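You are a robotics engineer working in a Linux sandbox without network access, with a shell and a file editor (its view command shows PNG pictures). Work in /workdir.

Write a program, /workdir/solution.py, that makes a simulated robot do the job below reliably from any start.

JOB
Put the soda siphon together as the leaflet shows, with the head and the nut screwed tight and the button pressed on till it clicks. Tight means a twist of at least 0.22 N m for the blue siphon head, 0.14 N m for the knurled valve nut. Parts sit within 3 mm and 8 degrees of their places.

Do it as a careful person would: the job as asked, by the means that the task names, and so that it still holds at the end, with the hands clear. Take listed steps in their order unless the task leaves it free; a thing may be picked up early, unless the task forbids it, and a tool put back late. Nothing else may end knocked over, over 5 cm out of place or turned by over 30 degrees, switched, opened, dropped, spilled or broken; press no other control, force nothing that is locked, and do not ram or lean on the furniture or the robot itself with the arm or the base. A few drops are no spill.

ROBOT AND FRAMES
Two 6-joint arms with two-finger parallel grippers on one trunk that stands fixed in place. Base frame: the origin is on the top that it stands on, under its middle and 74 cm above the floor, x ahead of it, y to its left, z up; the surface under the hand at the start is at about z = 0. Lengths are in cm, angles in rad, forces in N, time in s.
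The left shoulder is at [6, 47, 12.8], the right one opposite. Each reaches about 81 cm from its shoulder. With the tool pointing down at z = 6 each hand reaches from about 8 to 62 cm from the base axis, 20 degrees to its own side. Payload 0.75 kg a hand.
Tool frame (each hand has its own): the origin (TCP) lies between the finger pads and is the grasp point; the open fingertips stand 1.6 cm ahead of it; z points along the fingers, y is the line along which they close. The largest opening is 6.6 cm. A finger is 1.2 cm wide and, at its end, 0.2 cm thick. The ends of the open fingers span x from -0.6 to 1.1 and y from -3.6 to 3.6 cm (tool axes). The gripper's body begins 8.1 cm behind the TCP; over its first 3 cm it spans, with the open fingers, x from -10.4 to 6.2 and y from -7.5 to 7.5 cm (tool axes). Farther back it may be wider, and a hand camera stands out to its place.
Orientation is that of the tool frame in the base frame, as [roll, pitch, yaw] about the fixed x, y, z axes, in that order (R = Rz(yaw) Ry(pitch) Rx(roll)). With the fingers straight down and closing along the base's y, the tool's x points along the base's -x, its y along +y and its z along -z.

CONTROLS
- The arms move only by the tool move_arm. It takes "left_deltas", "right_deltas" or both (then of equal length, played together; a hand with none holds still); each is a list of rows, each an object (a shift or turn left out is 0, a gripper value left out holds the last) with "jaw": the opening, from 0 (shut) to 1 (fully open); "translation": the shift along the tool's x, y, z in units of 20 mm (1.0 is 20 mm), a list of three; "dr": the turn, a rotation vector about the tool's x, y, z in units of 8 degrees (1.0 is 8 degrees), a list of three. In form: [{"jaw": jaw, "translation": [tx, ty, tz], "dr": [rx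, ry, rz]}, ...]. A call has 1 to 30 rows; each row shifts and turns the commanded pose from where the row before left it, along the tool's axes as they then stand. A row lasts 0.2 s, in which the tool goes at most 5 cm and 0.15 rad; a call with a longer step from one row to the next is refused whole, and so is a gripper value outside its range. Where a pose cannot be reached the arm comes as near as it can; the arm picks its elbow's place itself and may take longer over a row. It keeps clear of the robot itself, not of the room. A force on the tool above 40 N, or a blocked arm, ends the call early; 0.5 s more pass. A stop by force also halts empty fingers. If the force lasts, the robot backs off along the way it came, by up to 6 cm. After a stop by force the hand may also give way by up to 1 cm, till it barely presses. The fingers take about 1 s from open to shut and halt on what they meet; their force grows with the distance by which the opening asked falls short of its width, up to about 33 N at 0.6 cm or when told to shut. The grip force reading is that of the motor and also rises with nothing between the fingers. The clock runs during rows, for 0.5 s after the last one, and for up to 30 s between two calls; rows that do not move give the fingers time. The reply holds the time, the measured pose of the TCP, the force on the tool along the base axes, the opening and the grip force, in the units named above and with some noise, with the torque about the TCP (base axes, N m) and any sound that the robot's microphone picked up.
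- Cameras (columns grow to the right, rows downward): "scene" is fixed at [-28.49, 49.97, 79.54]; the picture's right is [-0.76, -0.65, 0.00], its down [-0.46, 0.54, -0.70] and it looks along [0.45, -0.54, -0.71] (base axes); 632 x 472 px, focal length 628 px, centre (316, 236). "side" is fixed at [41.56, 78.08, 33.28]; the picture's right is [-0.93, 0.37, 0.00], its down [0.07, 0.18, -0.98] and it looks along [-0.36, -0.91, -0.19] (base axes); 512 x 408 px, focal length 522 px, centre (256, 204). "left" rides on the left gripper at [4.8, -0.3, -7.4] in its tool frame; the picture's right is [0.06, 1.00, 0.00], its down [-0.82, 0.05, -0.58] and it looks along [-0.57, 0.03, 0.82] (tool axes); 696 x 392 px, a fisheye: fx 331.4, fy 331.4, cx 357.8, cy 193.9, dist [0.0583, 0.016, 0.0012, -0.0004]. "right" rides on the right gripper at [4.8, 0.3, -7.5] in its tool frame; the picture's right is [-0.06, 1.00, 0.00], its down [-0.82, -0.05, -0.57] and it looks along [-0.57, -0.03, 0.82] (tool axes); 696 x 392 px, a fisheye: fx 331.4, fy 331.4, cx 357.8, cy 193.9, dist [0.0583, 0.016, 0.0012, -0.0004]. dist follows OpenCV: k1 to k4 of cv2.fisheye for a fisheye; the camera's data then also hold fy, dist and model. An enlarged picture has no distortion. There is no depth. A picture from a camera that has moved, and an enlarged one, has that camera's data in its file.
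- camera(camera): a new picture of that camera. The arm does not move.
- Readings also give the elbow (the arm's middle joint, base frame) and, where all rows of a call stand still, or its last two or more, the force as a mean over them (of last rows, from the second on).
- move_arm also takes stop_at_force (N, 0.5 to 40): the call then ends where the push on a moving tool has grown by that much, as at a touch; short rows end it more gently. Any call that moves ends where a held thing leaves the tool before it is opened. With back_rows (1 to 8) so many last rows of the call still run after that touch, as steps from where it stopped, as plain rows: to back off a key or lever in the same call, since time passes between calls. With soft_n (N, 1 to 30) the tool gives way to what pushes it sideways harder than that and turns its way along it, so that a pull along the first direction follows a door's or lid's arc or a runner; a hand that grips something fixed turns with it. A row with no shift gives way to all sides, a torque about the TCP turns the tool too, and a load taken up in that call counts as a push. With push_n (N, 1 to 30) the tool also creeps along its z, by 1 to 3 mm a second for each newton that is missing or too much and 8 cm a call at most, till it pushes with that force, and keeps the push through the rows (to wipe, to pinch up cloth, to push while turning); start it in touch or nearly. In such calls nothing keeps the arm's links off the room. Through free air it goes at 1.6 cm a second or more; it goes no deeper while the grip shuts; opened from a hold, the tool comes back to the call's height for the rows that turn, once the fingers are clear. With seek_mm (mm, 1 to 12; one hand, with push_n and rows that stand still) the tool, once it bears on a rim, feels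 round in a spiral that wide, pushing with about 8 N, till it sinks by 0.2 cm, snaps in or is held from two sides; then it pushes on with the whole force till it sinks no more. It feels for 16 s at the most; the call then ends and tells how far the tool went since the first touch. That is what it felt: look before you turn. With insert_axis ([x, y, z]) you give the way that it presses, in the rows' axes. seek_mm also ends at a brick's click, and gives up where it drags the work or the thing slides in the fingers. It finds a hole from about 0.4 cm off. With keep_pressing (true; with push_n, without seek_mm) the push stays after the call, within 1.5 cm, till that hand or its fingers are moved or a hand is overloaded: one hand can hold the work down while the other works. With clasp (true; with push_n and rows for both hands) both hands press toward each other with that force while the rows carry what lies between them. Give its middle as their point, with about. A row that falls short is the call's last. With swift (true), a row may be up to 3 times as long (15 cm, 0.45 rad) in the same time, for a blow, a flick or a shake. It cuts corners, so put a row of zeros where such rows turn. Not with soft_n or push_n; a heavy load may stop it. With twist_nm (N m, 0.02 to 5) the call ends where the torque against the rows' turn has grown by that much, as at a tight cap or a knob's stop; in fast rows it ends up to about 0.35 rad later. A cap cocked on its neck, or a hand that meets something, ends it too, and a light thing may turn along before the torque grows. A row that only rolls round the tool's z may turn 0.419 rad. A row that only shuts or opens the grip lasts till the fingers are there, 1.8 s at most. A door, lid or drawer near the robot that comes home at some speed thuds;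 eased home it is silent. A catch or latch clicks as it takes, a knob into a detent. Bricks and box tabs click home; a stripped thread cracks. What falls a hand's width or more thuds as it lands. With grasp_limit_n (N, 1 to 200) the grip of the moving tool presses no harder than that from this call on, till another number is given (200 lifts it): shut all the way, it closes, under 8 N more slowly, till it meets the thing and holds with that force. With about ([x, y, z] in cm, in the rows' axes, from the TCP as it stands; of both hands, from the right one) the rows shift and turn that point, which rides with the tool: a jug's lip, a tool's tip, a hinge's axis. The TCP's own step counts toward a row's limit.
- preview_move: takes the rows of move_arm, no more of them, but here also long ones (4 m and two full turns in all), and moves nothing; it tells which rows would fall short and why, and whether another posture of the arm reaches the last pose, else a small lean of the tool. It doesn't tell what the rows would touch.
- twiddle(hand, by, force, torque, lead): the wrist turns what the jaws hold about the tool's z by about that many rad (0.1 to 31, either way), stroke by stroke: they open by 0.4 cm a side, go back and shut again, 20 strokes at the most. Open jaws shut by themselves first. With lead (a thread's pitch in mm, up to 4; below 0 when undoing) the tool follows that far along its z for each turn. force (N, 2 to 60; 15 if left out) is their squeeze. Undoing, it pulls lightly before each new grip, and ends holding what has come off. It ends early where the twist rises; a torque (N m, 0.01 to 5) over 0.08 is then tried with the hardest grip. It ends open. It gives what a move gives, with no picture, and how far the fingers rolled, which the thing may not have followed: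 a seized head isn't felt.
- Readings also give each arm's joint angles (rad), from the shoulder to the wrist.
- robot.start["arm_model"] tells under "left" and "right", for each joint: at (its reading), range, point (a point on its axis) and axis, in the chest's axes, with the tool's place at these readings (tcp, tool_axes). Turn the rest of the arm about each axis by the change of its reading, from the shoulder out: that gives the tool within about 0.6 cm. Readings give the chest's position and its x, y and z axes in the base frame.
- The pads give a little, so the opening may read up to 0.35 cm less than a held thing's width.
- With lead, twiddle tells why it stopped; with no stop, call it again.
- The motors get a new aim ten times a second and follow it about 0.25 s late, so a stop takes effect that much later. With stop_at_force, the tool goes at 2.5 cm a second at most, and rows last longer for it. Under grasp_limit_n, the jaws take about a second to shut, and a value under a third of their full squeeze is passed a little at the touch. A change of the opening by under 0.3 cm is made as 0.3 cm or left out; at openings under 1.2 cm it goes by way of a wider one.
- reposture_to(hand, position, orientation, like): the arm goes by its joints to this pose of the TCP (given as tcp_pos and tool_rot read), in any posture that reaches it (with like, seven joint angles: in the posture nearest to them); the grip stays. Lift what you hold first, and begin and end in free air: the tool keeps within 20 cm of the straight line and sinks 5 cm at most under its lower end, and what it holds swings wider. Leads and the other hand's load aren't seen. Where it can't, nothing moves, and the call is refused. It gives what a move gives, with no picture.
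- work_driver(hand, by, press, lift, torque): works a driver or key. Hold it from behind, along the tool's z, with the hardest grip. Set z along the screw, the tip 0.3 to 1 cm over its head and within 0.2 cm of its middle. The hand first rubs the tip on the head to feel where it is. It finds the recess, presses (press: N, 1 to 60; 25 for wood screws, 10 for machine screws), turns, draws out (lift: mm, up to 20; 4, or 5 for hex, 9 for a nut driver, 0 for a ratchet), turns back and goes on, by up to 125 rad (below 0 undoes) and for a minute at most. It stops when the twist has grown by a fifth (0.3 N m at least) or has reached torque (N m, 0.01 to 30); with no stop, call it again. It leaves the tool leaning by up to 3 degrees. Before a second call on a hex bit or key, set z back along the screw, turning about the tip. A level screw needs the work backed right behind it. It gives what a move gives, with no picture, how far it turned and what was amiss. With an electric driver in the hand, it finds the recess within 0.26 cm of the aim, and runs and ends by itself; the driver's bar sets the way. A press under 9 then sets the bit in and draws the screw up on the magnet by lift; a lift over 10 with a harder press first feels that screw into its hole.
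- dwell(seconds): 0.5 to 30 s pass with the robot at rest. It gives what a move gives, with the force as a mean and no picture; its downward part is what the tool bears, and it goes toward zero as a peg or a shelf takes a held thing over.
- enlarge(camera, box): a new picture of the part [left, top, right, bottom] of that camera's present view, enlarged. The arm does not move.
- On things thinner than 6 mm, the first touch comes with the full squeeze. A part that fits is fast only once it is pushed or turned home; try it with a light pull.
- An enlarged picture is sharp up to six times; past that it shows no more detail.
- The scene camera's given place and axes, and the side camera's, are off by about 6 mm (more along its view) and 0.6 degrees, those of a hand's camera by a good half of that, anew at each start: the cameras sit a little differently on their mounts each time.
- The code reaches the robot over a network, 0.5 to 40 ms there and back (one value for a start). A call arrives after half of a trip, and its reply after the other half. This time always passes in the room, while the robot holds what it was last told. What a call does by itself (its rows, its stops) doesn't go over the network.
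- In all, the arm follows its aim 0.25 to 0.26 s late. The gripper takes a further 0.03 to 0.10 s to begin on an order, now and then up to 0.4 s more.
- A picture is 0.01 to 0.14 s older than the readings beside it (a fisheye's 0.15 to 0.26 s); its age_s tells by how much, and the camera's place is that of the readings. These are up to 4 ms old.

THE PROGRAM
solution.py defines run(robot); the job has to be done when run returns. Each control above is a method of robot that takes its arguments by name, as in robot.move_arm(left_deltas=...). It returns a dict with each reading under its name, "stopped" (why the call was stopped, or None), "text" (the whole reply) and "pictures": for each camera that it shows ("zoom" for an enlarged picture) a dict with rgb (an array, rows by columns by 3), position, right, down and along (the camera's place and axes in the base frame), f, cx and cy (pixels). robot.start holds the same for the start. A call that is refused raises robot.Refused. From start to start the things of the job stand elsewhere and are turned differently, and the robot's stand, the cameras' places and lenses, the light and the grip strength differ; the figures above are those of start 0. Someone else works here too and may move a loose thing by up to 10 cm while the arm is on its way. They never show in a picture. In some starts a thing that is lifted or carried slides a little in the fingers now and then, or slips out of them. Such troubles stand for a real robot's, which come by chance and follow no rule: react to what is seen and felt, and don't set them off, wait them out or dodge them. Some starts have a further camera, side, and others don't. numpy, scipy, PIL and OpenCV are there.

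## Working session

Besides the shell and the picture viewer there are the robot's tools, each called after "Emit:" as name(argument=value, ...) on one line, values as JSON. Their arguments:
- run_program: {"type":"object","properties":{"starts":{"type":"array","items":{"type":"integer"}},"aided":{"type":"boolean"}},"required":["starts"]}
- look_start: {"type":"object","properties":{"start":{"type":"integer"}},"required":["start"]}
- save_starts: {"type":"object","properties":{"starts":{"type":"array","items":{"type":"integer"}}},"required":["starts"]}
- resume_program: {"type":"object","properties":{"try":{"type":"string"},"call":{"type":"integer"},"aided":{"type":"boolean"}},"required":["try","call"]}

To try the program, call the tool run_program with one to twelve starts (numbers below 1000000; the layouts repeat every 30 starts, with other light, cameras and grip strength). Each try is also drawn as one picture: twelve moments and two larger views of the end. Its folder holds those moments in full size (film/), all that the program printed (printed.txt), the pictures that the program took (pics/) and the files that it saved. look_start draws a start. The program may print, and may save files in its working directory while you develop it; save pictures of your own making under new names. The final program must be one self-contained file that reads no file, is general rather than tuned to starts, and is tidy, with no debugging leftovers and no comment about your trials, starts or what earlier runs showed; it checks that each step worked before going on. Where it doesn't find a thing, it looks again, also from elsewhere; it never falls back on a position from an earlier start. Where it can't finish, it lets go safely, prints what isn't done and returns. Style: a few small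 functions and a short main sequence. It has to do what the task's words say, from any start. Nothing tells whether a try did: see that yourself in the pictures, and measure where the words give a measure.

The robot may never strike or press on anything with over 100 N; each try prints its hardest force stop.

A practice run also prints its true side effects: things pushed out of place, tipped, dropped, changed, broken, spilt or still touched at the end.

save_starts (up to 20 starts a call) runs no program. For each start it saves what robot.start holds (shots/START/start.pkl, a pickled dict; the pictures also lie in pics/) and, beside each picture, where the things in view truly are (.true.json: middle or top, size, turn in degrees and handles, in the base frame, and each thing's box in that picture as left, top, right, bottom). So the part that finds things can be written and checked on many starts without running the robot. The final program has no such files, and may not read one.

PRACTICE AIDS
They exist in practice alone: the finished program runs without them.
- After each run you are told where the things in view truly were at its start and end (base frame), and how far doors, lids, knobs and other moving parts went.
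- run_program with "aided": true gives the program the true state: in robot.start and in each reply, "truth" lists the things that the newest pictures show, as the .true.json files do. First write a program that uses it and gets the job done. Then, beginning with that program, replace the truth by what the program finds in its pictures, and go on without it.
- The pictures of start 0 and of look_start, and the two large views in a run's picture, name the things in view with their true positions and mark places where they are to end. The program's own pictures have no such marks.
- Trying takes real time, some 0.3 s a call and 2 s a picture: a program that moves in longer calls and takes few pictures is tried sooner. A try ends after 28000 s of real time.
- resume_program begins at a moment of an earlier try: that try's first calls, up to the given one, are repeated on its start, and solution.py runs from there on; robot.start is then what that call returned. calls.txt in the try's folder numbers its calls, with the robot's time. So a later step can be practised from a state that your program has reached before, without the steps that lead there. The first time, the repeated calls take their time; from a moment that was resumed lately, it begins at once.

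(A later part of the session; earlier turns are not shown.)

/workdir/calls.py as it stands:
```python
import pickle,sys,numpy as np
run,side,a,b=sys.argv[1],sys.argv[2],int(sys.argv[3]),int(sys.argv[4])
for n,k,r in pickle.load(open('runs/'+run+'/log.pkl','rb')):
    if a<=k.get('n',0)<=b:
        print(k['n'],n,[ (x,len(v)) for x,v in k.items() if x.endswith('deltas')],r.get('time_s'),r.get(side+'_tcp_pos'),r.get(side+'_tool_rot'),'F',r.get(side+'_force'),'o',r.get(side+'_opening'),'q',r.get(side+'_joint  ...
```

```bash
cd /workdir; grep -v "colour" runs/023_start60/out.txt | cut -c1-190 | sed -n 1,260p
```

```text
CHECKPOINT tube5 call 99 t 176.8
CHECKPOINT tube_held call 99 t 176.8
held tube 5 [-0.06  0.02 18.16] [ 0.01  0.   -1.  ] was [ 0.19 -0.02 18.48] [-0.01  0.   -1.  ] 0.82 terr [ 0.13 -0.33 -0.22] tilt 1
stack 6 [15.44 11.9  -0.04] [-0.    0.04 -0.03] 0.74 terr [ 0.14 -0.3  -0.09] tilt 0
[8] above p [15.45 11.81 36.28] e [-0.05  0.02  0.02] er [0.16 0.08 0.08] lag [  2 -35 -10   2  -1  -6] F [0.3, 2.1, -10.5] M [-0.33, -0.12, 0.05] o 1.05 27.3
[9] press 8 z 35.89 e [-0.08 -0.12 -0.02] push -1 F [6.0, -19.7, 17.0]
[10] press 8 z 35.49 e [ 0.03 -0.15 -0.04] push -1 F [4.8, -21.8, 15.8]
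[11] press 8 z 35.01 e [ 0.06 -0.13 -0.12] push -3 F [4.4, -20.9, 15.9]
[12] press 8 z 34.64 e [ 0.06 -0.1  -0.09] push -2 F [5.1, -20.5, 15.8]
[14] press 8 z 20.22 e [-0.11 -0.16 -0.04] push -1 F [5.1, -16.4, 4.7]
[15] press 8 z 19.86 e [ 0.01 -0.05  0.  ] push 0 F [2.2, -9.5, 0.0]
[16] press 8 z 19.54 e [ 0.03 -0.07  0.04] push 1 F [0.4, 1.0, 5.9]
[17] press 8 z 19.53 e [ 0.03 -0.1   0.35] push 8 F [2.8, -6.8, 19.7]
bears at 1.37 [1.5, 19.1] 0 [ 0.  -0.1  1.5]
CHECKPOINT tube_on call 117 t 204.0
CHECKPOINT seal5 call 117 t 204.0
find seal 24 [ 7.5  21.5   0.45] [ 7.04 21.72 -0.04] [0. 0. 1.] 0.78 terr [-0.06 -0.48 -0.09] tilt 0
pick seal 27 left -3.41 0 [ 6.92 21.77 -0.1 ] [-0.12  0.05 -0.06] 0.8 terr [-0.18 -0.43 -0.15] tilt 0
pick seal 30 left -3.41 0 [ 6.93 21.8  -0.11] [-0.11  0.08 -0.06] 0.81 terr [-0.17 -0.4  -0.16] tilt 0
[31] at grip p [ 6.94 21.74  1.58] e [ 0.01 -0.06 -0.03] er [ 0.14  0.05 -0.09] lag [-3 -3  5  2 -7  0] F [-0.8, -1.1, 9.1] M [0.28, -0.08, -0.08] o 6.56 0.1
TROUBLE 33 the fingers missed the seal {'bottle': ([15.3, 12.2, 8.8], 0), 'tube': ([15.3, 12.2, 10.3], 0), 'seal': ([7.1, 22.2, 0.5], 0), 'pin': ([21.0, 25.8, 6.4], 0), 'head': ([19.4, -5.2,
CHECKPOINT seal4 call 133 t 231.4
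find seal 41 [ 7.04 21.72  0.41] [ 7.05 21.72 -0.04] [0. 0. 1.] 0.78 terr [-0.05 -0.48 -0.09] tilt 0
pick seal 44 left -3.41 0 [ 6.92 21.79 -0.1 ] [-0.12  0.06 -0.06] 0.81 terr [-0.18 -0.41 -0.15] tilt 0
pick seal 47 left -3.41 0 [ 6.94 21.79 -0.1 ] [-0.1   0.07 -0.06] 0.8 terr [-0.16 -0.41 -0.15] tilt 0
[48] at grip p [ 6.94 21.72  1.64] e [ 0.   -0.07  0.02] er [-0.1  -0.01  0.29] lag [-4  1  3  3 -4 -9] F [0.3, -2.6, 7.4] M [0.37, 0.04, 0.04] o 6.56 0.0
[50] gripped p [ 6.94 21.73  1.56] e [ 0.   -0.06 -0.06] er [-0.1  -0.01  0.3 ] lag [-4 -1  2  3 -1 -9] F [0.6, 1.2, 12.1] M [0.14, -0.01, 0.05] o 2.81 6.6
[51] lifted p [ 7.01 21.77  4.6 ] e [ 0.06 -0.02 -0.02] er [0.14 0.1  0.24] lag [  0 -27 -13   1   3  -3] F [0.0, -0.4, -11.3] M [-0.38, 0.04, 0.03] o 2.73 4.3
CHECKPOINT seal_held call 148 t 259.4
held seal 55 [0.11 0.1  1.81] [ 0.02  0.   -1.  ] was [-0.02 -0.    1.66] [ 0.  0. -1.] 0.69 terr [ 0.29 -0.3  -0.33] tilt 1
stack 56 [15.5  11.92  0.01] [0.01 0.22 0.01] 0.67 terr [ 0.2  -0.28 -0.04] tilt 0
[59] above p [15.51 11.73 21.37] e [-0.01 -0.   -0.01] er [-0.35  0.32  0.1 ] lag [ -2 -33 -18  -2  -3  -3] F [1.0, -2.3, -5.6] M [0.29, -0.03, 0.06] o 2.73 3.9
[60] press 6 z 21.09 e [ 0.01 -0.12 -0.  ] push -0 F [0.3, -0.7, 4.3]
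[61] press 6 z 20.72 e [-0.16 -0.1  -0.1 ] push -2 F [0.6, -2.0, 5.5]
[62] press 6 z 20.43 e [-0.03 -0.04 -0.02] push -0 F [0.8, -3.1, 8.7]
[63] press 6 z 20.28 e [ 0.04 -0.08  0.12] push 3 F [1.0, -3.3, 10.8]
[64] press 6 z 20.09 e [ 0.05 -0.11  0.08] push 2 F [3.0, -5.7, 12.2]
[65] press 6 z 19.97 e [ 0.06 -0.08  0.15] push 3 F [2.3, -6.4, 11.7]
[66] press 6 z 19.89 e [ 0.02 -0.06  0.19] push 4 F [3.8, -6.5, 14.5]
[67] press 6 z 19.87 e [ 0.02 -0.06  0.27] push 6 F [4.0, -7.0, 12.9]
bears at 18.07 [18.6, 19.7] 4 [ 0.   0.  10.3]
CHECKPOINT seal_on call 167 t 285.6
look_down 73 [15.47 11.91  0.06] [-0.06  0.06  0.06] 0.61 terr [ 0.17 -0.29  0.01] tilt 0 18.066677781542282 [18.6, 19.7] 4 -92.0
[78] press 21 z 21.21 e [-0.07 -0.07  0.04] push 1 F [0.5, -1.3, 6.3]
[79] press 21 z 21.07 e [-0.03 -0.13  0.3 ] push 7 F [0.2, -7.6, 17.8]
[80] press 21 z 20.79 e [ 0.05 -0.19  0.42] push 9 F [0.6, -10.7, 20.4]
[81] press 21 z 20.46 e [ 0.03 -0.17  0.49] push 11 F [3.7, -7.7, 21.6]
[82] press 21 z 20.37 e [ 0.03 -0.17  0.8 ] push 18 F [2.9, -6.6, 24.8]
[83] press 21 z 20.37 e [ 0.03 -0.16  0.96] push 21 F [-0.1, -5.4, 27.2]
tamp seal miss -0.13 [17.9, 18.8] 0 [ 0.  -0.1  9.6]
CHECKPOINT head5 call 183 t 302.0
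find head 91 [21.5 -6.5  3.3] [20.91 -8.48  2.87] [ 0.12  0.96 -0.24] 0.66 terr [ 1.92 -0.11  0.47] tilt 105
move head right (np.float64(1.4432251208639784), 0) [13.63 -1.25  3.63] [ 1.41 46.39  3.63 -1.54  0.  ]
pick head 94 right 1.44 0 [20.83 -8.59  2.93] [-0.08 -0.11  0.05] 0.61 terr [ 1.85 -0.21  0.53] tilt 105
pick head 97 right 1.44 0 [20.67 -8.53  2.79] [-0.24 -0.05 -0.08] 0.63 terr [ 1.76 -0.17  0.39] tilt 105
[101] at grip p [20.87 -7.19  3.47] e [-0.    0.04  0.01] er [ 0.01 -0.13  0.33] lag [ -4 -36   1   5  -4  -2] F [3.6, 9.1, -3.3] M [-0.02, -0.08, 0.08] o 6.59 0.1
[102] gripped p [20.9  -7.22  3.49] e [0.03 0.02 0.02] er [ 0.01 -0.02  0.26] lag [ -2 -36   1   3  -5   0] F [1.9, 9.0, 0.5] M [0.13, -0.15, -0.03] o 4.7 27.0
[103] lifted p [20.95 -7.23  6.35] e [ 0.08  0.01 -0.11] er [-0.17  0.13 -0.53] lag [ -1 -42 -12   2   2  -3] F [-0.3, 0.6, -10.2] M [0.32, -0.11, -0.03] o 4.7 26.8
[107] press 7 z 3.75 e [-0.04 -0.03 -0.02] push -1 F [1.2, 2.7, 4.5]
[108] press 7 z 3.51 e [-0.04 -0.    0.08] push 2 F [0.7, 1.7, 7.0]
[108] put p [13.58 -1.25  3.51] e [-0.04 -0.    0.08] er [ 0.09  0.08 -0.02] lag [ 3 -4  1 -5 -5  4] F [0.7, 1.7, 7.0] M [-0.42, 0.02, 0.07] o 4.7 26.9
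find head 115 [15.43 -1.5   2.01] [12.38 -1.06  3.15] [ 0.95 -0.12 -0.28] 0.71 terr [ 0.02 -1.87  0.63] tilt 105
move head right (np.float64(-0.12747009352351935), -0.72) [14.89 -2.32  2.43] [ 1.37 45.56  2.43  1.02  0.92]
pick head 118 right -0.13 -0.72 [12.51 -1.21  2.96] [ 0.14 -0.15 -0.19] 0.73 terr [ 0.16 -2.03  0.44] tilt 105
pick head 121 right -0.13 -0.72 [12.53 -1.18  3.06] [ 0.15 -0.11 -0.09] 0.77 terr [ 0.16 -2.    0.49] tilt 105
[125] at grip p [14.53 -1.4   3.45] e [0.06 0.04 0.04] er [-0.05 -0.24  0.08] lag [  3  -6 -10   2   4   0] F [-8.3, -13.6, 1.8] M [0.21, -0.13, -0.25] o 6.59 0.1
[126] gripped p [14.51 -1.33  3.43] e [0.04 0.11 0.01] er [ 0.09 -0.35  0.32] lag [ 1 -8 -6  4  4  2] F [2.7, 2.2, 3.6] M [-0.24, 0.03, 0.2] o 4.7 27.7
[127] lifted p [14.63 -1.51  6.11] e [ 0.16 -0.07 -0.31] er [-0.39 -0.08 -0.22] lag [ -1 -47 -16   1   8   1] F [-1.1, 0.6, -9.1] M [0.24, -0.09, -0.27] o 4.7 26.5
[132] press 7 z 2.62 e [-0.01  0.02  0.09] push 2 F [3.6, 1.8, 6.0]
[133] press 7 z 2.62 e [-0.02  0.05  0.32] push 7 F [1.3, -0.2, 7.3]
[133] put p [14.86 -2.27  2.62] e [-0.02  0.05  0.32] er [ 0.21 -0.09 -0.08] lag [ 2  4  0  3 -3 -7] F [1.3, -0.2, 7.3] M [-0.03, 0.06, 0.21] o 4.7 26.9
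find head 140 [14.5  -1.93  3.3 ] [15.06 -1.94  0.03] [0. 0. 1.] 0.64 terr [1.66 0.66 0.03] tilt 0
pick head 144 left -2.33 0 [15.29 -1.9   0.  ] [ 0.23  0.04 -0.03] 0.68 terr [1.89 0.7  0.  ] tilt 0
pick head 147 left -2.33 0 [15.35 -1.9  -0.06] [ 0.29  0.04 -0.09] 0.65 terr [ 1.95  0.7  -0.06] tilt 0
[151] at grip p [15.45 -1.89  2.21] e [ 0.1   0.   -0.08] er [ 0.14 -0.07  0.18] lag [  4 -46 -13  -1  -6   0] F [-0.5, -0.8, -6.5] M [0.37, -0.08, -0.03] o 6.59 0.0
[152] gripped p [15.36 -2.09  2.4 ] e [ 0.01 -0.2   0.11] er [-0.3  -0.22  0.07] lag [  1 -44 -10   1  -3  -1] F [0.2, -4.2, -0.2] M [-0.01, -0.14, -0.03] o 4.67 26.5
[153] lifted p [15.45 -1.87  4.88] e [ 0.1   0.03 -0.41] er [0.45 0.05 0.02] lag [ -2 -52 -13   4   4  -2] F [-0.6, 1.9, -10.4] M [-0.34, -0.16, 0.0] o 4.67 26.4
CHECKPOINT head_held call 250 t 416.5
held head 157 [-0.16  0.04  2.56] [ 0.    0.01 -1.  ] was [ 0.14 -0.01  2.45] [-0.    0.01 -1.  ] 0.71 terr [-0.78 -1.84 -0.03] tilt 0
stack 158 [15.36 11.94 -0.01] [-0.1   0.04 -0.01] 0.65 terr [ 0.06 -0.26 -0.06] tilt 0
[163] above p [15.44 11.77 22.29] e [ 0.06 -0.01  0.17] er [-0.05  0.07 -0.05] lag [ -2 -34   6   3 -10   0] F [3.1, -14.7, 5.3] M [0.39, 0.0, 0.04] o 4.67 26.6
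[164] press 8 z 21.86 e [ 0.   -0.02 -0.07] push -1 F [4.3, -14.6, 4.6]
[165] press 8 z 21.67 e [ 0.05 -0.    0.14] push 3 F [3.7, -12.9, 5.3]
[166] press 8 z 21.42 e [-0.04 -0.01  0.11] push 3 F [3.3, -13.7, 5.4]
[167] press 8 z 21.06 e [ 0.03 -0.05  0.  ] push 0 F [0.2, -1.4, 7.2]
[168] press 8 z 20.70 e [ 0.03 -0.02  0.  ] push 0 F [1.6, -2.7, 7.0]
[169] press 8 z 20.30 e [ 0.03 -0.05 -0.04] push -1 F [1.0, -2.0, 6.3]
[170] press 8 z 20.02 e [-0.06 -0.04  0.08] push 2 F [5.7, -14.6, 8.3]
[171] press 8 z 19.87 e [-0.05 -0.15  0.21] push 5 F [0.1, -6.7, 14.9]
[172] press 8 z 19.85 e [-0.04 -0.15  0.34] push 8 F [-0.9, -0.9, 10.5]
bears at 17.29 [17.2, 24.4] 4 [ 0.6  1.3 12. ]
[173] twist 0.40 z 17.09 j5 2.32 push 4/8 F [-1.0, 1.1, 5.0] M 0.09 lag 0.17 o 4.67
[174] press 8 z 19.39 e [ 0.18 -0.06  0.1 ] push 2 F [2.4, -1.8, 10.0]
[175] press 8 z 19.39 e [ 0.2  -0.13  0.36] push 8 F [4.2, -6.8, 14.0]
bears at 16.83 [16.9, 23.6] 0 [ 1.3  1.2 11.4]
[176] twist 1.25 z 16.68 j5 1.08 push 6/8 F [4.9, -9.5, 16.1] M 0.05 lag 0.12 o 4.67
[177] twist 1.25 z 16.58 j5 -0.17 push 7/8 F [5.4, -12.6, 18.3] M 0.13 lag 0.12 o 4.67
[178] twist 1.25 z 16.44 j5 -1.43 push 6/8 F [1.7, -9.7, 15.2] M 0.06 lag 0.08 o 4.7
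[179] twist 1.25 z 16.36 j5 -2.68 push 8/8 F [1.2, 0.6, 10.2] M 0.08 lag 0.19 o 4.67
[180] twist 0.15 z 16.34 j5 -2.83 push 8/8 F [0.7, 1.9, 9.4] M 0.12 lag 0.19 o 4.67
CHECKPOINT head_on call 280 t 459.5
look_down 187 [15.48 11.75  0.06] [-0.03  0.06  0.06] 0.67 terr [-0.02 -0.25  0.01] tilt 0 16.65409413901114 [16.7, 23.3] 0 -93.0
[189] at grip p [15.46 11.76 18.94] e [-0.02  0.01 -0.07] er [-0.02 -0.08  0.09] lag [-4 -1  1  4 -4 -6] F [-0.8, -2.3, 8.0] M [0.36, 0.13, 0.03] o 6.56 0.1
[190] gripped p [15.62 11.78 18.83] e [ 0.14  0.03 -0.18] er [-0.07 -0.01  0.15] lag [ 1 -2 -1  2  0 -2] F [1.8, -1.5, 6.0] M [-0.03, 0.21, -0.02] o 4.81 26.7
[191] press 8 z 18.82 e [0.15 0.01 0.21] push 5 F [3.6, -5.1, 12.2]
[192] press 8 z 18.80 e [ 0.16 -0.01  0.34] push 8 F [5.1, -6.5, 20.1]
[193] twist 1.25 z 16.58 j5 1.51 push 8/8 F [2.9, -1.2, 12.2] M 0.07 lag 0.13 o 4.81
[194] twist 1.25 z 16.47 j5 0.26 push 7/8 F [2.4, -1.0, 12.1] M 0.06 lag 0.13 o 4.81
[195] twist 1.25 z 16.40 j5 -0.99 push 8/8 F [1.7, -3.3, 16.5] M 0.10 lag 0.12 o 4.81
[196] twist 1.25 z 16.32 j5 -2.24 push 8/8 F [2.9, 0.2, 13.0] M 0.06 lag 0.10 o 4.78
[197] twist 0.60 z 16.27 j5 -2.84 push 8/8 F [3.9, -3.1, 15.8] M 0.11 lag 0.12 o 4.78
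look_down 204 [15.56 11.75 -0.03] [-0.04  0.11 -0.03] 0.63 terr [ 0.06 -0.25 -0.08] tilt 0 16.38657638308497 [16.4, 23.0] 0 -93.0
[207] at grip p [15.59 11.81 18.73] e [ 0.02  0.06 -0.01] er [0.16 0.01 0.01] lag [ -4 -29 -14   3   1   3] F [-0.9, 1.5, -10.0] M [-0.34, -0.12, -0.06] o 6.59 0.0
[208] gripped p [15.61 11.84 18.78] e [0.04 0.09 0.04] er [0.29 0.11 0.35] lag [ -2 -29 -11   2  -3  -1] F [0.7, 0.6, -2.8] M [-0.01, 0.09, -0.02] o 4.78 26.8
[209] press 8 z 18.71 e [-0.03 -0.04  0.29] push 6 F [4.7, -14.8, 8.9]
[210] press 8 z 18.68 e [-0.02 -0.07  0.36] push 8 F [1.4, -8.8, 19.7]
[211] twist 1.25 z 16.21 j5 -0.09 push 8/8 F [0.8, 6.6, 6.9] M 0.07 lag 0.10 o 4.75
[212] twist 1.25 z 16.11 j5 -1.34 push 7/8 F [5.0, -8.6, 16.6] M 0.09 lag 0.06 o 4.75
[213] twist 1.25 z 16.02 j5 -2.60 push 7/8 F [2.1, -7.9, 14.9] M 0.03 lag 0.02 o 4.75
[214] twist 0.25 z 15.99 j5 -2.84 push 8/8 F [4.6, -11.5, 15.8] M 0.11 lag 0.09 o 4.72
look_down 221 [15.46 11.46  0.07] [-0.23  0.25  0.07] 0.65 terr [-0.04 -0.34  0.02] tilt 0 16.19561298118316 [16.2, 22.8] 0 -97.0
[225] at grip p [15.46 11.39 18.57] e [ 0.01 -0.07  0.03] er [-0.07 -0.07  0.09] lag [  2 -36 -11  -1  -3   0] F [2.1, -3.2, -4.9] M [0.3, 0.21, -0.02] o 6.59 0.2
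[226] gripped p [15.5  11.37 18.65] e [ 0.05 -0.09  0.11] er [-0.31 -0.22  0.16] lag [  2 -33 -12   0   0  -1] F [0.5, -5.2, -1.5] M [0.4, 0.03, -0.02] o 4.67 26.7
[227] press 8 z 18.57 e [ 0.08 -0.14  0.28] push 6 F [4.6, -7.4, 16.5]
[228] press 8 z 18.55 e [ 0.11 -0.14  0.36] push 8 F [3.6, -8.4, 19.8]
[229] twist 1.25 z 16.05 j5 1.50 push 8/8 F [3.7, -9.7, 20.7] M 0.03 lag 0.02 o 4.67
[230] twist 0.40 z 16.02 j5 1.10 push 15/17.2 F [1.7, -2.6, 18.0] M 0.06 lag 0.03 o 4.67
[231] twist 0.40 z 16.00 j5 0.70 push 17/17.2 F [3.0, -8.3, 23.4] M 0.05 lag 0.02 o 4.67
[232] twist 0.40 z 15.99 j5 0.30 push 17/17.2 F [2.5, -2.6, 16.6] M 0.09 lag 0.05 o 4.67
[233] twist 0.40 z 15.96 j5 -0.09 push 17/17.2 F [3.3, -3.6, 17.1] M 0.08 lag 0.08 o 4.67
[234] twist 0.40 z 15.89 j5 -0.50 push 16/17.2 F [1.9, -2.1, 17.3] M 0.07 lag 0.05 o 4.67
[235] twist 0.40 z 15.86 j5 -0.90 push 17/17.2 F [1.2, 0.4, 15.2] M 0.10 lag 0.02 o 4.67
[236] twist 0.40 z 15.80 j5 -1.29 push 16/17.2 F [2.9, -5.8, 21.8] M 0.14 lag 0.12 o 4.67
[237] twist 0.40 z 15.77 j5 -1.67 push 17/17.2 F [1.3, -7.0, 23.4] M 0.49 lag 0.33 o 4.67
CHECKPOINT pin5 call 337 t 566.9
find pin 244 [21.   25.5   6.35] [21.22 25.54  4.01] [0. 0. 1.] 0.83 terr [ 0.22 -0.26 -0.04] tilt 0
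pick pin 247 left -1.19 0 [21.18 25.57  4.02] [-0.03  0.03  0.01] 0.86 terr [ 0.18 -0.23 -0.03] tilt 0
pick pin 250 left -1.19 0 [21.19 25.57  4.02] [-0.03  0.03  0.01] 0.85 terr [ 0.19 -0.23 -0.03] tilt 0
[253] at grip p [21.14 25.56  8.7 ] e [-0.05 -0.01 -0.02] er [ 0.1   0.23 -0.14] lag [ -5  -1 -13   0   1  -2] F [-7.9, 9.2, -2.9] M [-0.13, -0.16, -0.01] o 6.59 0.0
[254] gripped p [21.22 25.53  8.8 ] e [ 0.03 -0.04  0.08] er [-0.11  0.26  0.08] lag [ -2   0 -10  -3  -1   0] F [-6.0, 6.3, -0.4] M [0.13, 0.01, 0.0] o 0.46 27.1
[255] lifted p [21.12 25.52 11.71] e [-0.07 -0.05 -0.02] er [ 0.18  0.17 -0.03] lag [  1 -27 -13  -4   1   1] F [0.6, -0.5, -10.7] M [-0.36, -0.16, 0.03] o 0.46 26.9
CHECKPOINT pin_held call 352 t 587.4
held pin 258 [0.04 0.08 4.77] [ 0. -0. -1.] was [0.04 0.02 4.78] [-0. -0. -1.] 0.93 terr [ 0.15 -0.25 -0.22] tilt 1
stack 259 [15.46 11.38  0.06] [0.02 0.08 0.06] 0.64 terr [ 0.16 -0.32  0.01] tilt 0
[264] above p [15.39 11.25 27.95] e [-0.04 -0.05 -0.02] er [-0.16 -0.27 -0.17] lag [ 1  1 -3  2  1 -3] F [0.5, -2.1, 7.4] M [0.33, 0.17, 0.04] o 0.46 27.1
[265] press 8 z 27.45 e [ 0.09 -0.07 -0.13] push -3 F [0.6, -4.0, 7.6]
[266] press 8 z 27.09 e [-0.   -0.1  -0.09] push -2 F [6.5, -16.3, 9.5]
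[267] press 8 z 26.76 e [ 0.02  0.02 -0.02] push -0 F [5.3, -16.7, 9.4]
[268] press 8 z 26.31 e [ 0.04  0.01 -0.08] push -2 F [4.9, -16.1, 9.7]
[269] press 8 z 25.92 e [ 0.04 -0.01 -0.07] push -2 F [4.5, -17.2, 8.4]
[270] press 8 z 25.51 e [ 0.03 -0.   -0.08] push -2 F [5.4, -17.5, 8.9]
[271] press 8 z 25.22 e [ 0.06 -0.06  0.03] push 1 F [4.2, -16.8, 7.7]
[272] press 8 z 24.85 e [ 0.06 -0.04 -0.02] push -0 F [5.9, -16.9, 8.0]
[273] press 8 z 24.84 e [0.02 0.02 0.35] push 8 F [5.0, -15.8, 10.7]
bears at 20.06 [20.2, 24.9] 1 [ 0.   0.  13.7]
CHECKPOINT pin_on call 373 t 612.7
CHECKPOINT nut5 call 373 t 612.7
find nut 281 [  6.   -14.     0.85] [  5.61 -13.63   0.01] [0. 0. 1.] 0.62 terr [ 0.21 -0.23 -0.04] tilt 0
move nut right (np.float64(1.5823858751550173), 0.3) [12.72 -1.69  2.21] [ 1.42 45.8   2.21  1.01  0.3 ]
pick nut 284 right 1.58 0.3 [  5.57 -13.5    0.04] [-0.04  0.13  0.03] 0.55 terr [ 0.17 -0.1  -0.01] tilt 0
pick nut 287 right 1.58 0.3 [  5.52 -13.56   0.06] [-0.09  0.08  0.05] 0.56 terr [ 0.12 -0.16  0.01] tilt 0
[288] at grip p [  5.53 -13.83   2.27] e [0.01 0.02 0.  ] er [ 0.   -0.05 -0.33] lag [ 2 -1  2  9 -7 -9] F [0.3, -1.6, 4.8] M [0.12, -0.05, 0.05] o 6.59 0.1
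[289] gripped p [  5.45 -13.84   2.21] e [-0.07  0.01 -0.05] er [ 0.08  0.17 -0.08] lag [ 3 -1  0 -2 -3  5] F [1.5, 1.4, 8.2] M [-0.37, 0.15, 0.03] o 3.08 26.7
[290] lifted p [  5.43 -13.73   5.26] e [-0.09  0.13 -0.01] er [-0.19  0.01  0.16] lag [  1 -32  -9  -4  -1   4] F [-0.1, 1.1, -11.3] M [0.35, -0.01, 0.0] o 3.08 26.6
[294] press 7 z 2.35 e [-0.08 -0.13 -0.06] push -1 F [-0.3, -2.0, 3.9]
[295] press 7 z 2.04 e [ 0.04 -0.06  0.01] push 0 F [-0.7, -1.5, 6.1]
[295] put p [12.76 -1.75  2.04] e [ 0.04 -0.06  0.01] er [-0.06  0.13  0.07] lag [-1 -5  1  1 -8  1] F [-0.7, -1.5, 6.1] M [-0.34, 0.12, 0.17] o 3.08 26.9
find nut 302 [12.55 -1.57  0.85] [12.72 -1.57 -0.  ] [0. 0. 1.] 0.66 terr [ 0.12 -0.27 -0.05] tilt 0
pick nut 307 left -1.67 0 [12.94 -1.45 -0.04] [ 0.22  0.11 -0.04] 0.6 terr [ 0.34 -0.15 -0.09] tilt 0
pick nut 310 left -1.67 0 [12.98 -1.43 -0.05] [ 0.25  0.14 -0.04] 0.57 terr [ 0.38 -0.13 -0.1 ] tilt 0
[314] at grip p [13.03 -1.47  2.11] e [ 0.06 -0.04  0.06] er [0.06 0.02 0.11] lag [ -2 -40 -11   2  -1  -5] F [-0.2, -3.8, -5.5] M [0.33, 0.04, 0.02] o 6.56 0.1
[315] gripped p [13.04 -1.55  2.29] e [ 0.07 -0.12  0.24] er [-0.05  0.02  0.11] lag [ -2 -39  -7   2  -5  -4] F [-1.1, 5.6, -0.8] M [-0.36, -0.08, 0.01] o 3.05 27.1
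[316] lifted p [13.08 -1.42  4.78] e [ 0.1   0.01 -0.27] er [0.23 0.08 0.01] lag [ -1 -48 -14   2   5  -1] F [-1.0, 0.6, -9.8] M [-0.34, -0.05, 0.02] o 3.05 26.5
CHECKPOINT nut_held call 413 t 683.8
held nut 320 [-0.13  0.13  2.41] [-0.01  0.   -1.  ] was [0.12 0.   2.34] [-0. -0. -1.] 0.61 terr [-0.04 -0.3  -0.  ] tilt 0
stack 321 [15.33 11.4   0.02] [-0.16  0.03  0.02] 0.71 terr [ 0.03 -0.3  -0.03] tilt 0
[326] above p [15.5  11.15 27.66] e [ 0.07 -0.06 -0.11] er [ 0.13  0.01 -0.21] lag [  4 -37   3  -2  -5   8] F [3.3, -14.9, 5.2] M [0.17, 0.04, 0.02] o 3.05 27.2
[327] press 8 z 27.25 e [ 0.08 -0.11 -0.12] push -3 F [4.3, -17.1, 9.4]
[328] press 8 z 26.87 e [ 0.04 -0.16 -0.1 ] push -2 F [4.5, -16.8, 9.3]
[329] press 8 z 26.49 e [ 0.08 -0.2  -0.08] push -2 F [4.9, -17.6, 9.0]
[330] press 8 z 25.97 e [ 0.08 -0.17 -0.2 ] push -4 F [5.2, -18.1, 8.7]
[331] press 8 z 25.58 e [ 0.04 -0.1  -0.19] push -4 F [3.6, -18.1, 9.0]
[332] press 8 z 25.27 e [ 0.04 -0.08 -0.1 ] push -2 F [5.8, -17.4, 8.0]
[333] press 8 z 24.91 e [ 0.06 -0.15 -0.06] push -1 F [4.4, -17.4, 8.5]
[334] press 8 z 24.94 e [ 0.05 -0.07  0.37] push 8 F [4.6, -16.1, 13.2]
bears at 22.53 [22.6, 24.3] 0 [ 0.1 -0.1 14.6]
[335] twist 0.40 z 22.51 j5 2.32 push 8/8 F [2.6, -12.6, 9.1] M 0.07 lag 0.14 o 3.05
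bears at 22.51 [22.5, 24.3] 1 [-0.2 -0.1 14.6]
[336] twist 0.40 z 22.42 j5 1.93 push 6/8 F [3.3, -14.3, 7.4] M 0.00 lag 0.14 o 3.02
[337] press 8 z 24.57 e [-0.02  0.02  0.12] push 3 F [-0.4, -3.2, 6.9]
[338] press 8 z 24.30 e [ 0.01 -0.08  0.09] push 2 F [-1.3, -0.4, 6.8]
[339] press 8 z 24.22 e [0.06 0.01 0.28] push 6 F [3.8, -17.0, 9.9]
[340] press 8 z 24.20 e [0.07 0.   0.36] push 8 F [1.5, -5.0, 16.7]
bears at 21.80 [21.9, 23.6] 0 [ 0.   0.  13.9]
[341] twist 1.25 z 21.74 j5 0.68 push 7/8 F [1.8, -8.4, 21.3] M 0.04 lag 0.15 o 3.02
[342] twist 1.25 z 21.67 j5 -0.59 push 7/8 F [0.2, -0.4, 11.9] M 0.07 lag 0.15 o 3.02
[343] twist 1.25 z 21.62 j5 -1.85 push 8/8 F [-3.1, 7.7, 2.7] M 0.06 lag 0.12 o 3.02
[344] twist 0.99 z 21.57 j5 -2.83 push 7/8 F [-3.0, 10.2, -1.1] M 0.09 lag 0.13 o 3.02
CHECKPOINT nut_on call 444 t 727.8
look_down 351 [15.27 11.44  0.03] [-0.05  0.12  0.03] 0.66 terr [-0.03 -0.26 -0.02] tilt 0 21.75679827500606 [21.7, 23.4] 0 -102.0
[353] at grip p [15.31 11.43 23.78] e [ 0.04 -0.01 -0.08] er [ 0.09 -0.08 -0.07] lag [  3 -36   2  -1  -5  -4] F [3.7, -13.6, 3.4] M [0.11, -0.03, 0.07] o 6.59 0.1
[354] gripped p [15.28 11.46 23.81] e [ 0.01  0.02 -0.05] er [ 0.09 -0.08 -0.42] lag [  2 -34   1  -1  -6   1] F [4.5, -12.3, 1.7] M [0.15, 0.09, -0.02] o 3.08 26.8
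[355] press 8 z 23.79 e [-0.01  0.05  0.33] push 7 F [5.7, -15.8, 11.9]
[356] twist 1.25 z 21.73 j5 1.51 push 8/8 F [2.3, -6.9, 2.4] M 0.07 lag 0.14 o 3.08
[357] twist 1.25 z 21.68 j5 0.26 push 8/8 F [1.1, -4.1, 0.4] M 0.05 lag 0.12 o 3.08
[358] twist 1.25 z 21.66 j5 -0.99 push 8/8 F [-0.8, 0.9, -0.2] M 0.06 lag 0.12 o 3.08
[359] twist 1.25 z 21.63 j5 -2.24 push 8/8 F [-1.3, 4.7, -1.3] M 0.01 lag 0.12 o 3.08
[360] twist 0.60 z 21.62 j5 -2.84 push 8/8 F [-0.5, 7.3, -2.7] M 0.06 lag 0.10 o 3.08
look_down 367 [15.01 11.63  0.03] [-0.05  0.08  0.03] 0.67 terr [ 0.01 -0.27 -0.02] tilt 0 21.623108862318794 [21.7, 23.4] 0 160.0
[369] at grip p [14.98 11.63 23.67] e [-0.03  0.01 -0.05] er [0.12 0.09 0.17] lag [ -3 -34 -14   1   4  -6] F [-0.8, -0.6, -9.2] M [-0.32, -0.19, 0.01] o 6.59 0.0
[370] gripped p [15.02 11.78 23.85] e [0.01 0.15 0.13] er [-0.    0.04  0.23] lag [ -1 -28 -15   2   1  -5] F [-1.5, 5.1, -6.2] M [-0.33, -0.08, 0.01] o 3.08 26.9
[371] press 8 z 23.78 e [0.1  0.02 0.29] push 6 F [2.8, -4.7, 15.6]
[372] press 8 z 23.63 e [ 0.07 -0.03  0.24] push 5 F [4.4, -9.7, 20.2]
[373] press 8 z 23.63 e [ 0.08 -0.03  0.36] push 8 F [4.5, -9.0, 21.0]
[374] twist 1.25 z 21.38 j5 1.51 push 8/8 F [-0.9, 4.6, 6.4] M 0.11 lag 0.08 o 3.02
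[375] twist 1.25 z 21.33 j5 0.27 push 8/8 F [-0.4, 10.9, 3.7] M 0.06 lag 0.16 o 3.02
[376] twist 1.25 z 21.31 j5 -0.98 push 8/8 F [0.3, 7.5, 5.1] M 0.07 lag 0.10 o 3.0
[377] twist 1.25 z 21.27 j5 -2.23 push 8/8 F [2.3, -3.3, 11.9] M 0.09 lag 0.10 o 3.0
[378] twist 0.61 z 21.22 j5 -2.85 push 7/8 F [1.3, 0.8, 8.2] M 0.07 lag 0.06 o 3.0
look_down 385 [14.95 11.61  0.03] [-0.16  0.23  0.03] 0.7 terr [ 0.05 -0.29 -0.02] tilt 0 21.489285170307802 [21.5, 23.2] 0 159.0
[387] at grip p [14.9  11.56 23.58] e [-0.06 -0.04 -0.01] er [-0.16  0.23  0.1 ] lag [ -2 -37   6  -2  -6  -4] F [3.3, -18.1, 6.9] M [0.36, 0.03, 0.04] o 6.59 0.1
[388] gripped p [14.95 11.58 23.59] e [-0.01 -0.02  0.  ] er [-0.41  0.09 -0.07] lag [ -1 -34   2   0  -1   0] F [3.8, -14.7, 4.8] M [0.31, 0.13, 0.03] o 3.08 26.8
[389] press 8 z 23.54 e [ 0.15 -0.05  0.31] push 7 F [0.5, -8.5, 21.1]
[390] twist 1.25 z 21.41 j5 1.51 push 8/8 F [-1.3, 6.2, 3.5] M 0.06 lag 0.12 o 3.08
[391] twist 0.40 z 21.40 j5 1.11 push 12/12.4 F [0.4, 0.0, 11.1] M 0.05 lag 0.12 o 3.08
[392] twist 0.40 z 21.39 j5 0.71 push 12/12.4 F [-0.4, -0.2, 10.4] M 0.04 lag 0.10 o 3.08
[393] twist 0.40 z 21.40 j5 0.32 push 13/12.4 F [-1.4, 3.3, 7.3] M 0.08 lag 0.15 o 3.08
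[394] twist 0.40 z 21.39 j5 -0.08 push 12/12.4 F [-0.4, 2.4, 7.0] M 0.05 lag 0.12 o 3.08
[395] twist 0.40 z 21.38 j5 -0.49 push 12/12.4 F [-0.8, -0.2, 10.0] M 0.09 lag 0.09 o 3.08
[396] twist 0.40 z 21.30 j5 -0.88 push 11/12.4 F [-1.0, -4.6, 13.1] M 0.05 lag 0.13 o 3.08
[397] twist 0.40 z 21.28 j5 -1.28 push 12/12.4 F [0.6, -5.7, 18.5] M 0.05 lag 0.18 o 3.08
[398] twist 0.40 z 21.22 j5 -1.67 push 11/12.4 F [0.6, -9.5, 20.5] M 0.16 lag 0.21 o 3.1
[399] twist 0.20 z 20.94 j5 -1.87 push 8/14.4 F [1.3, -10.5, 16.2] M 0.23 lag 0.24 o 3.08
look_down 406 [14.93 11.61  0.05] [-0.1   0.1   0.05] 0.69 terr [ 0.03 -0.29 -0.  ] tilt 0 21.4 [21.4, 23.1] 0 159.0
[408] at grip p [14.9  11.64 23.47] e [-0.03  0.03 -0.03] er [0.06 0.09 0.12] lag [ -3 -35   2   2   4   1] F [3.1, -15.5, 3.0] M [-0.36, -0.2, -0.04] o 6.59 0.2
[409] gripped p [14.9  11.83 23.51] e [-0.03  0.22  0.01] er [0.47 0.16 0.06] lag [ -2 -34   1   2  -4   3] F [2.5, -12.9, 1.9] M [0.14, 0.09, 0.01] o 3.08 27.2
[410] press 8 z 23.45 e [0.05 0.05 0.31] push 7 F [3.2, -13.2, 11.2]
[411] twist 0.40 z 21.28 j5 2.37 push 11/12.4 F [2.9, -13.1, 11.0] M 0.22 lag 0.20 o 3.02
[412] twist 0.20 z 21.27 j5 2.18 push 14/14.4 F [1.4, -10.2, 9.0] M 0.19 lag 0.25 o 3.02
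[413] twist 0.20 z 21.26 j5 1.98 push 16/16.4 F [0.0, -11.6, 11.3] M 0.24 lag 0.26 o 3.02
[414] twist 0.20 z 21.26 j5 1.77 push 18/18.4 F [-0.2, -3.3, 4.5] M 0.22 lag 0.18 o 3.02
[415] twist 0.20 z 21.23 j5 1.58 push 20/20.4 F [2.4, -12.8, 15.3] M 0.27 lag 0.24 o 3.02
look_down 421 [14.78 11.49  0.04] [-0.16  0.11  0.04] 0.69 terr [ 0.08 -0.31 -0.01] tilt 0 21.4 [21.4, 23.1] 0 107.0
[424] press 8 z 25.35 e [-0.06 -0.05  0.01] push 0 F [3.2, -16.5, 8.1]
[425] press 8 z 25.08 e [ 0.03 -0.01  0.1 ] push 2 F [2.8, -14.8, 8.2]
[426] press 8 z 24.66 e [-0.05 -0.07 -0.06] push -1 F [1.6, -2.4, 7.2]
[427] press 8 z 24.65 e [-0.04 -0.08  0.33] push 7 F [-0.3, -5.7, 19.6]
tamp nut miss -0.05 [21.4, 23.1] 0 [ 0.   0.  13.5]
CHECKPOINT button5 call 527 t 874.7
find button 435 [ 20.   -25.5    0.82] [ 20.03 -25.8    0.04] [0. 0. 1.] 0.89 terr [ 0.73 -0.3   0.07] tilt 0
move button right (np.float64(0.9861949343218344), 0) [12.5  -3.    1.95] [ 1.42 44.48  1.95 -2.5   0.  ]
pick button 438 right 0.99 0 [ 19.79 -25.71   0.04] [-0.24  0.09 -0.  ] 0.94 terr [ 0.49 -0.21  0.06] tilt 0
pick button 441 right 0.99 0 [ 19.8  -25.66   0.06] [-0.23  0.14  0.01] 0.88 terr [ 0.5  -0.16  0.08] tilt 0
[445] at grip p [ 19.89 -25.52   2.07] e [0.09 0.13 0.06] er [0.21 0.04 0.03] lag [ -1 -24   4   4  -5  -2] F [6.3, 8.7, -1.1] M [-0.29, 0.21, 0.04] o 6.59 0.1
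[446] gripped p [ 19.85 -25.58   2.01] e [0.05 0.07 0.01] er [0.34 0.05 0.06] lag [  0 -22   0   2   0   0] F [5.7, 8.1, 0.6] M [-0.2, 0.08, 0.06] o 2.46 26.6
[447] lifted p [ 19.8  -25.56   5.05] e [0.   0.1  0.04] er [ 0.1 -0.4  0. ] lag [ -2 -23 -16   3   8  -6] F [0.6, 0.6, -9.4] M [0.26, -0.24, -0.06] o 2.46 26.9
[451] press 7 z 2.27 e [-0.04  0.04  0.06] push 1 F [0.6, 0.5, 5.8]
[452] press 7 z 1.97 e [-0.1   0.04  0.02] push 0 F [0.9, 2.9, 10.0]
[453] press 7 z 1.96 e [-0.1   0.08  0.3 ] push 7 F [1.4, 6.3, 14.6]
[453] put p [12.4  -2.92  1.96] e [-0.1   0.08  0.3 ] er [0.14 0.02 0.15] lag [  1  -1   5  -4 -11   4] F [1.4, 6.3, 14.6] M [-0.4, 0.1, 0.11] o 2.46 27.1
```

```bash
cd /workdir; python3 calls.py 023_start60 left 31 35 | cut -c1-200; python3 calls.py 023_start60 left 48 51 | cut -c1-200; for r in 022_start62 022_start63; do echo $r; sed -n '/CHECKPOINT seal5/,/CHECKPOINT head5/p' runs/$r/out.txt | grep -v colour | cut -c1-170; done; cat runs/023_start60/printed.txt | tail -20; ls runs/023_start60
```

```text
31 move_arm [('left_deltas', 7)] 220.4 [6.69, 21.99, 1.49] [3.133, -0.009, -0.262] F [-0.8, -1.1, 9.1] o 6.56 q [1.55, -0.065, 0.0, 2.442, -0.01, 0.752, -1.847]  
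32 move_arm [('left_deltas', 4)] 227.1 [6.69, 21.96, 1.48] [3.129, -0.01, -0.262] F [-0.3, -0.6, 11.0] o 5.64 q [1.548, -0.065, 0.0, 2.442, -0.01, 0.749, -1.848]  
33 move_arm [('left_deltas', 3)] 228.2 [6.69, 21.96, 1.48] [3.129, -0.01, -0.262] F [-0.9, 1.1, 11.6] o 5.64 q [1.548, -0.065, 0.0, 2.442, -0.01, 0.749, -1.848]  
34 move_arm [('left_deltas', 1)] 229.0 [6.69, 21.96, 1.48] [3.129, -0.01, -0.262] F [-0.8, -0.6, -1.2] o 5.56 q [1.548, -0.065, 0.0, 2.442, -0.01, 0.749, -1.847]  
35 move_arm [('left_deltas', 4)] 230.5 [6.69, 21.94, 1.49] [3.129, -0.01, -0.262] F [0.1, -0.3, -1.0] o 6.56 q [1.548, -0.065, 0.0, 2.442, -0.01, 0.749, -1.847]  
48 move_arm [('left_deltas', 7)] 252.0 [6.69, 21.97, 1.55] [3.129, -0.011, -0.255] F [0.3, -2.6, 7.4] o 6.56 q [1.55, -0.066, 0.0, 2.442, -0.012, 0.752, -1.84]  
49 move_arm [('left_deltas', 4)] 256.3 [6.69, 21.98, 1.47] [3.129, -0.011, -0.255] F [-0.9, 0.3, 11.2] o 2.83 q [1.55, -0.065, 0.0, 2.443, -0.012, 0.749, -1.84]  
50 move_arm [('left_deltas', 3)] 257.5 [6.69, 21.98, 1.47] [3.129, -0.011, -0.255] F [0.6, 1.2, 12.1] o 2.81 q [1.55, -0.065, 0.0, 2.443, -0.012, 0.749, -1.84]  
51 move_arm [('left_deltas', 7)] 259.4 [6.77, 22.01, 4.46] [3.133, -0.009, -0.255] F [0.0, -0.4, -11.3] o 2.73 q [1.546, -0.147, 0.0, 2.4, -0.01, 0.878, -1.843]  
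022_start62
CHECKPOINT seal5 call 191 t 280.4
find seal 195 [ 3.5  -7.5   0.45] [ 2.8  -7.29 -0.03] [0. 0. 1.] 0.74 terr [-0.4   0.41 -0.08] tilt 0
move seal right (np.float64(2.1211175319972146), 0.55) [ 9.99 -8.83  1.8 ] [ 1.47 38.38  1.8   2.01  0.55]
pick seal 198 right 2.12 0.55 [ 2.64 -7.25 -0.03] [-0.16  0.04 -0.  ] 0.76 terr [-0.56  0.45 -0.08] tilt 0
[203] at grip p [ 2.93 -7.61  1.86] e [0.01 0.09 0.09] er [-0.04  0.36 -0.8 ] lag [ -5   3   5   1  12 -25] F [-3.1, 6.3, 4.3] M [0.33, -0.3, -0.52] o 6.58 0.1
TROUBLE 204 the fingers missed the seal {'bottle': ([20.0, -19.6, 8.8], 0), 'tube': ([20.0, -19.7, 10.3], 0), 'seal': ([3.2, -7.7, 0.5], 0), 'pin': ([4.0, -20.8, 6.4], 0)
CHECKPOINT seal4 call 207 t 308.5
find seal 211 [ 2.8  -7.29  0.42] [ 2.78 -7.26 -0.04] [0. 0. 1.] 0.77 terr [-0.42  0.44 -0.09] tilt 0
move seal right (np.float64(2.121713615670509), 0.55) [ 9.99 -8.83  1.8 ] [ 1.47 38.38  1.8   2.01  0.55]
pick seal 214 right 2.12 0.55 [ 2.62 -7.28 -0.04] [-0.16 -0.01 -0.  ] 0.75 terr [-0.58  0.42 -0.09] tilt 0
[219] at grip p [ 2.93 -7.66  1.85] e [0.04 0.06 0.09] er [ 0.05  0.12 -0.38] lag [  3 -26   7   3  -4 -18] F [2.4, 14.2, -2.7] M [-0.09, 0.19, 0.11] o 6.58 0.1
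[220] gripped p [ 2.68 -7.85  1.93] e [-0.21 -0.13  0.17] er [ 0.54 -0.27  0.57] lag [ -3 -19  -2  -9   1   7] F [0.2, 8.1, -0.3] M [-0.03, 0.23, 0.03] o 2.74 4.8
[221] lifted p [ 3.01 -7.63  4.6 ] e [ 0.12  0.09 -0.16] er [ 0.01 -0.29 -0.2 ] lag [ -4 -35 -14   1  12   0] F [-2.2, 1.3, -11.7] M [0.28, -0.2, -0.33] o 2.74 4.9
[225] press 9 z 2.27 e [0.12 0.2  0.12] Fz 2.4
[226] press 9 z 1.94 e [0.09 0.07 0.07] Fz 6.4
[227] press 9 z 1.85 e [0.08 0.04 0.12] Fz 4.9
[228] press 9 z 1.67 e [0.11 0.05 0.12] Fz 5.4
[228] put p [10.1  -8.78  1.67] e [0.11 0.05 0.12] er [ 0.02 -0.11  0.16] lag [-3 -5  7  7 -8 -4] F [0.4, 2.4, 5.4] M [-0.28, 0.27, 0.15] o 2.72 4.0
find seal 235 [ 9.65 -8.94  0.45] [ 9.83 -8.56 -0.04] [0. 0. 1.] 0.72 terr [-0.27  0.44 -0.09] tilt 0
pick seal 238 right 1.71 0 [ 9.75 -8.62 -0.09] [-0.08 -0.06 -0.04] 0.68 terr [-0.35  0.38 -0.14] tilt 0
[243] at grip p [ 9.64 -8.65  1.59] e [-0.11 -0.03 -0.04] er [-0.07 -0.01  0.28] lag [ -6 -35 -15   3  -4  -2] F [0.0, 1.0, -6.9] M [-0.35, 0.0, 0.05] o 6.6 0.1
[244] gripped p [ 9.82 -8.41  1.79] e [0.07 0.21 0.16] er [ 0.41 -0.01 -0.23] lag [ -1 -33  -9   2  -3  -6] F [1.0, -0.2, -1.8] M [0.16, 0.03, -0.05] o 2.76 5.2
[245] lifted p [ 9.6  -8.58  4.59] e [-0.15  0.04 -0.04] er [0.13 0.03 0.21] lag [  0 -34 -17   2   8  -3] F [-0.4, 0.9, -9.1] M [0.41, -0.13, -0.04] o 2.76 5.5
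CHECKPOINT seal_held call 245 t 368.4
held seal 248 [ 0.1  -0.11  2.  ] [ 0.01 -0.   -1.  ] was [-0.02  0.    1.68] [ 0. -0. -1.] 0.51 terr [ 0.27  0.28 -0.21] tilt 1
stack 249 [ 20.29 -19.48  -0.  ] [-0.   -0.14 -0.  ] 0.57 terr [ 0.29  0.12 -0.05] tilt 0
[254] above p [ 20.27 -19.38  21.79] e [ 0.08 -0.03  0.05] er [ 0.04 -0.06  0.26] lag [  5   2 -13  -3   5   4] F [-4.4, -8.5, -5.9] M [0.35, -0.19, -0.09] o 2.76 5.2
[255] press 8 z 21.31 e [ 0.03 -0.05  0.07] Fz 6.8
[256] press 8 z 21.12 e [ 0.04 -0.01  0.03] Fz 6.5
[257] press 8 z 20.94 e [ 0.02  0.04 -0.  ] Fz 7.3
[258] press 8 z 20.79 e [-0.    0.02 -0.  ] Fz 2.9
[259] press 8 z 20.77 e [-0.01  0.02  0.2 ] Fz 9.6
bears at 18.77 [18.9, 19.8] 1 [ 0.  -0.1 10.5]
CHECKPOINT seal_on call 262 t 389.9
look_down 265 [ 20.32 -19.51  -0.01] [ 0.04 -0.06 -0.01] 0.65 terr [ 0.32  0.09 -0.06] tilt 0 18.770851785785837 [18.9, 19.8] 1 -50.0
[267] press 31 z 21.94 e [-0.16  0.05 -0.03] Fz 7.8
[268] press 31 z 21.43 e [-0.06  0.1  -0.04] Fz 7.4
[269] press 31 z 21.23 e [0.06 0.11 0.26] Fz 11.4
[270] press 31 z 20.84 e [0.06 0.16 0.37] Fz 19.8
[271] press 31 z 20.54 e [0.01 0.17 0.53] Fz 21.1
[272] press 31 z 20.40 e [0.03 0.17 0.81] Fz 27.6
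[273] press 31 z 20.41 e [0.04 0.17 0.96] Fz 31.2
tamp seal miss -0.09 [17.9, 18.8] 0 [0.1 0.  9.6]
CHECKPOINT head5 call 276 t 404.6
022_start63
CHECKPOINT seal5 call 242 t 330.0
find seal 247 [15.   -1.5   0.45] [14.85 -1.65 -0.03] [0. 0. 1.] 0.65 terr [-0.45  0.05 -0.08] tilt 0
pick seal 251 left -1.63 0 [15.01 -1.85 -0.09] [ 0.16 -0.2  -0.06] 0.67 terr [-0.29 -0.15 -0.14] tilt 0
[255] at grip p [14.95 -1.87  1.61] e [-0.06 -0.02 -0.02] er [-0.02 -0.13 -0.17] lag [  1  -3 -14   7   5  -7] F [-1.8, 15.5, 1.6] M [-0.31, -0.1, -0.04] o 6.6 0.1
[256] gripped p [14.89 -1.85  1.59] e [-0.12  0.   -0.04] er [ 0.29  0.2  -0.47] lag [ 1 -6 -9  2 -3  1] F [-0.7, 5.2, 5.1] M [0.16, 0.17, -0.05] o 2.64 5.2
[257] lifted p [14.9  -1.8   4.43] e [-0.1   0.05 -0.2 ] er [ 0.39 -0.02 -0.15] lag [  1 -47 -14  -1   1   3] F [-0.2, 0.3, -8.0] M [-0.34, -0.02, -0.01] o 2.64 5.4
CHECKPOINT seal_held call 257 t 363.5
held seal 260 [-0.05 -0.01  1.91] [ 0.02  0.01 -1.  ] was [ 0.03 -0.    1.7 ] [-0.  0. -1.] 0.6 terr [-0.35 -0.29 -0.32] tilt 0
stack 261 [ 4.85 16.28 -0.05] [-0.02  0.2  -0.05] 0.49 terr [-0.45 -0.32 -0.1 ] tilt 0
[266] above p [ 4.85 16.17 21.63] e [-0.   -0.12  0.06] er [-0.46  0.   -0.16] lag [ 4  2  1 -4  1  9] F [0.6, -0.5, 6.7] M [0.38, 0.07, -0.05] o 2.64 5.5
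bears at 19.72 [20.0, 20.9] 1 [-0.1 -0.2 11.7]
[267] twist 0.40 z 19.52 j5 0.01 Fz 5.4 Mz 0.03 o 2.64
[268] press 8 z 21.33 e [-0.13 -0.05 -0.09] Fz 4.9
[269] press 8 z 21.16 e [ 0.15 -0.07 -0.11] Fz 5.6
[270] press 8 z 21.11 e [ 0.11 -0.04 -0.01] Fz 6.3
bears at 19.20 [19.5, 20.4] 1 [ 0.1  0.  11.2]
[271] twist 0.40 z 19.17 j5 -0.38 Fz 5.4 Mz 0.03 o 2.64
[272] press 8 z 20.91 e [-0.08 -0.02 -0.06] Fz 2.3
[273] press 8 z 20.71 e [-0.05  0.   -0.03] Fz 5.3
[274] press 8 z 20.61 e [0.   0.01 0.03] Fz 6.5
bears at 18.70 [19.0, 19.9] 1 [ 0.   0.  10.7]
CHECKPOINT seal_on call 277 t 387.0
look_down 280 [ 4.87 16.35  0.03] [0.02 0.06 0.03] 0.61 terr [-0.43 -0.25 -0.02] tilt 0 18.700242694534953 [18.6, 19.9] 7 -25.0
[283] press 31 z 21.90 e [ 0.   -0.09 -0.  ] Fz 7.0
[284] press 31 z 21.39 e [-0.02 -0.   -0.01] Fz 7.3
[285] press 31 z 21.07 e [ 0.01 -0.13  0.17] Fz 18.3
[286] press 31 z 20.84 e [-0.01 -0.19  0.44] Fz 22.3
[287] press 31 z 20.58 e [-0.03 -0.16  0.54] Fz 23.1
[288] press 31 z 20.43 e [-0.04 -0.17  0.72] Fz 27.0
[289] press 31 z 20.42 e [-0.03 -0.17  0.88] Fz 29.7
tamp seal miss -0.08 [17.9, 18.9] 1 [ 0.  -0.2  9.6]
CHECKPOINT head5 call 292 t 403.9
the fingers missed the seal; trying again
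calls.txt
ck_button5.txt
ck_button_held.txt
ck_button_on.txt
ck_head5.txt
ck_head_held.txt
ck_head_on.txt
ck_nut5.txt
ck_nut_held.txt
ck_nut_on.txt
ck_pin5.txt
ck_pin_held.txt
ck_pin_on.txt
ck_seal4.txt
ck_seal5.txt
ck_seal_held.txt
ck_seal_on.txt
ck_tube5.txt
ck_tube_held.txt
ck_tube_on.txt
film
film.png
log.pkl
out.txt
pics
printed.txt
solution.py
```

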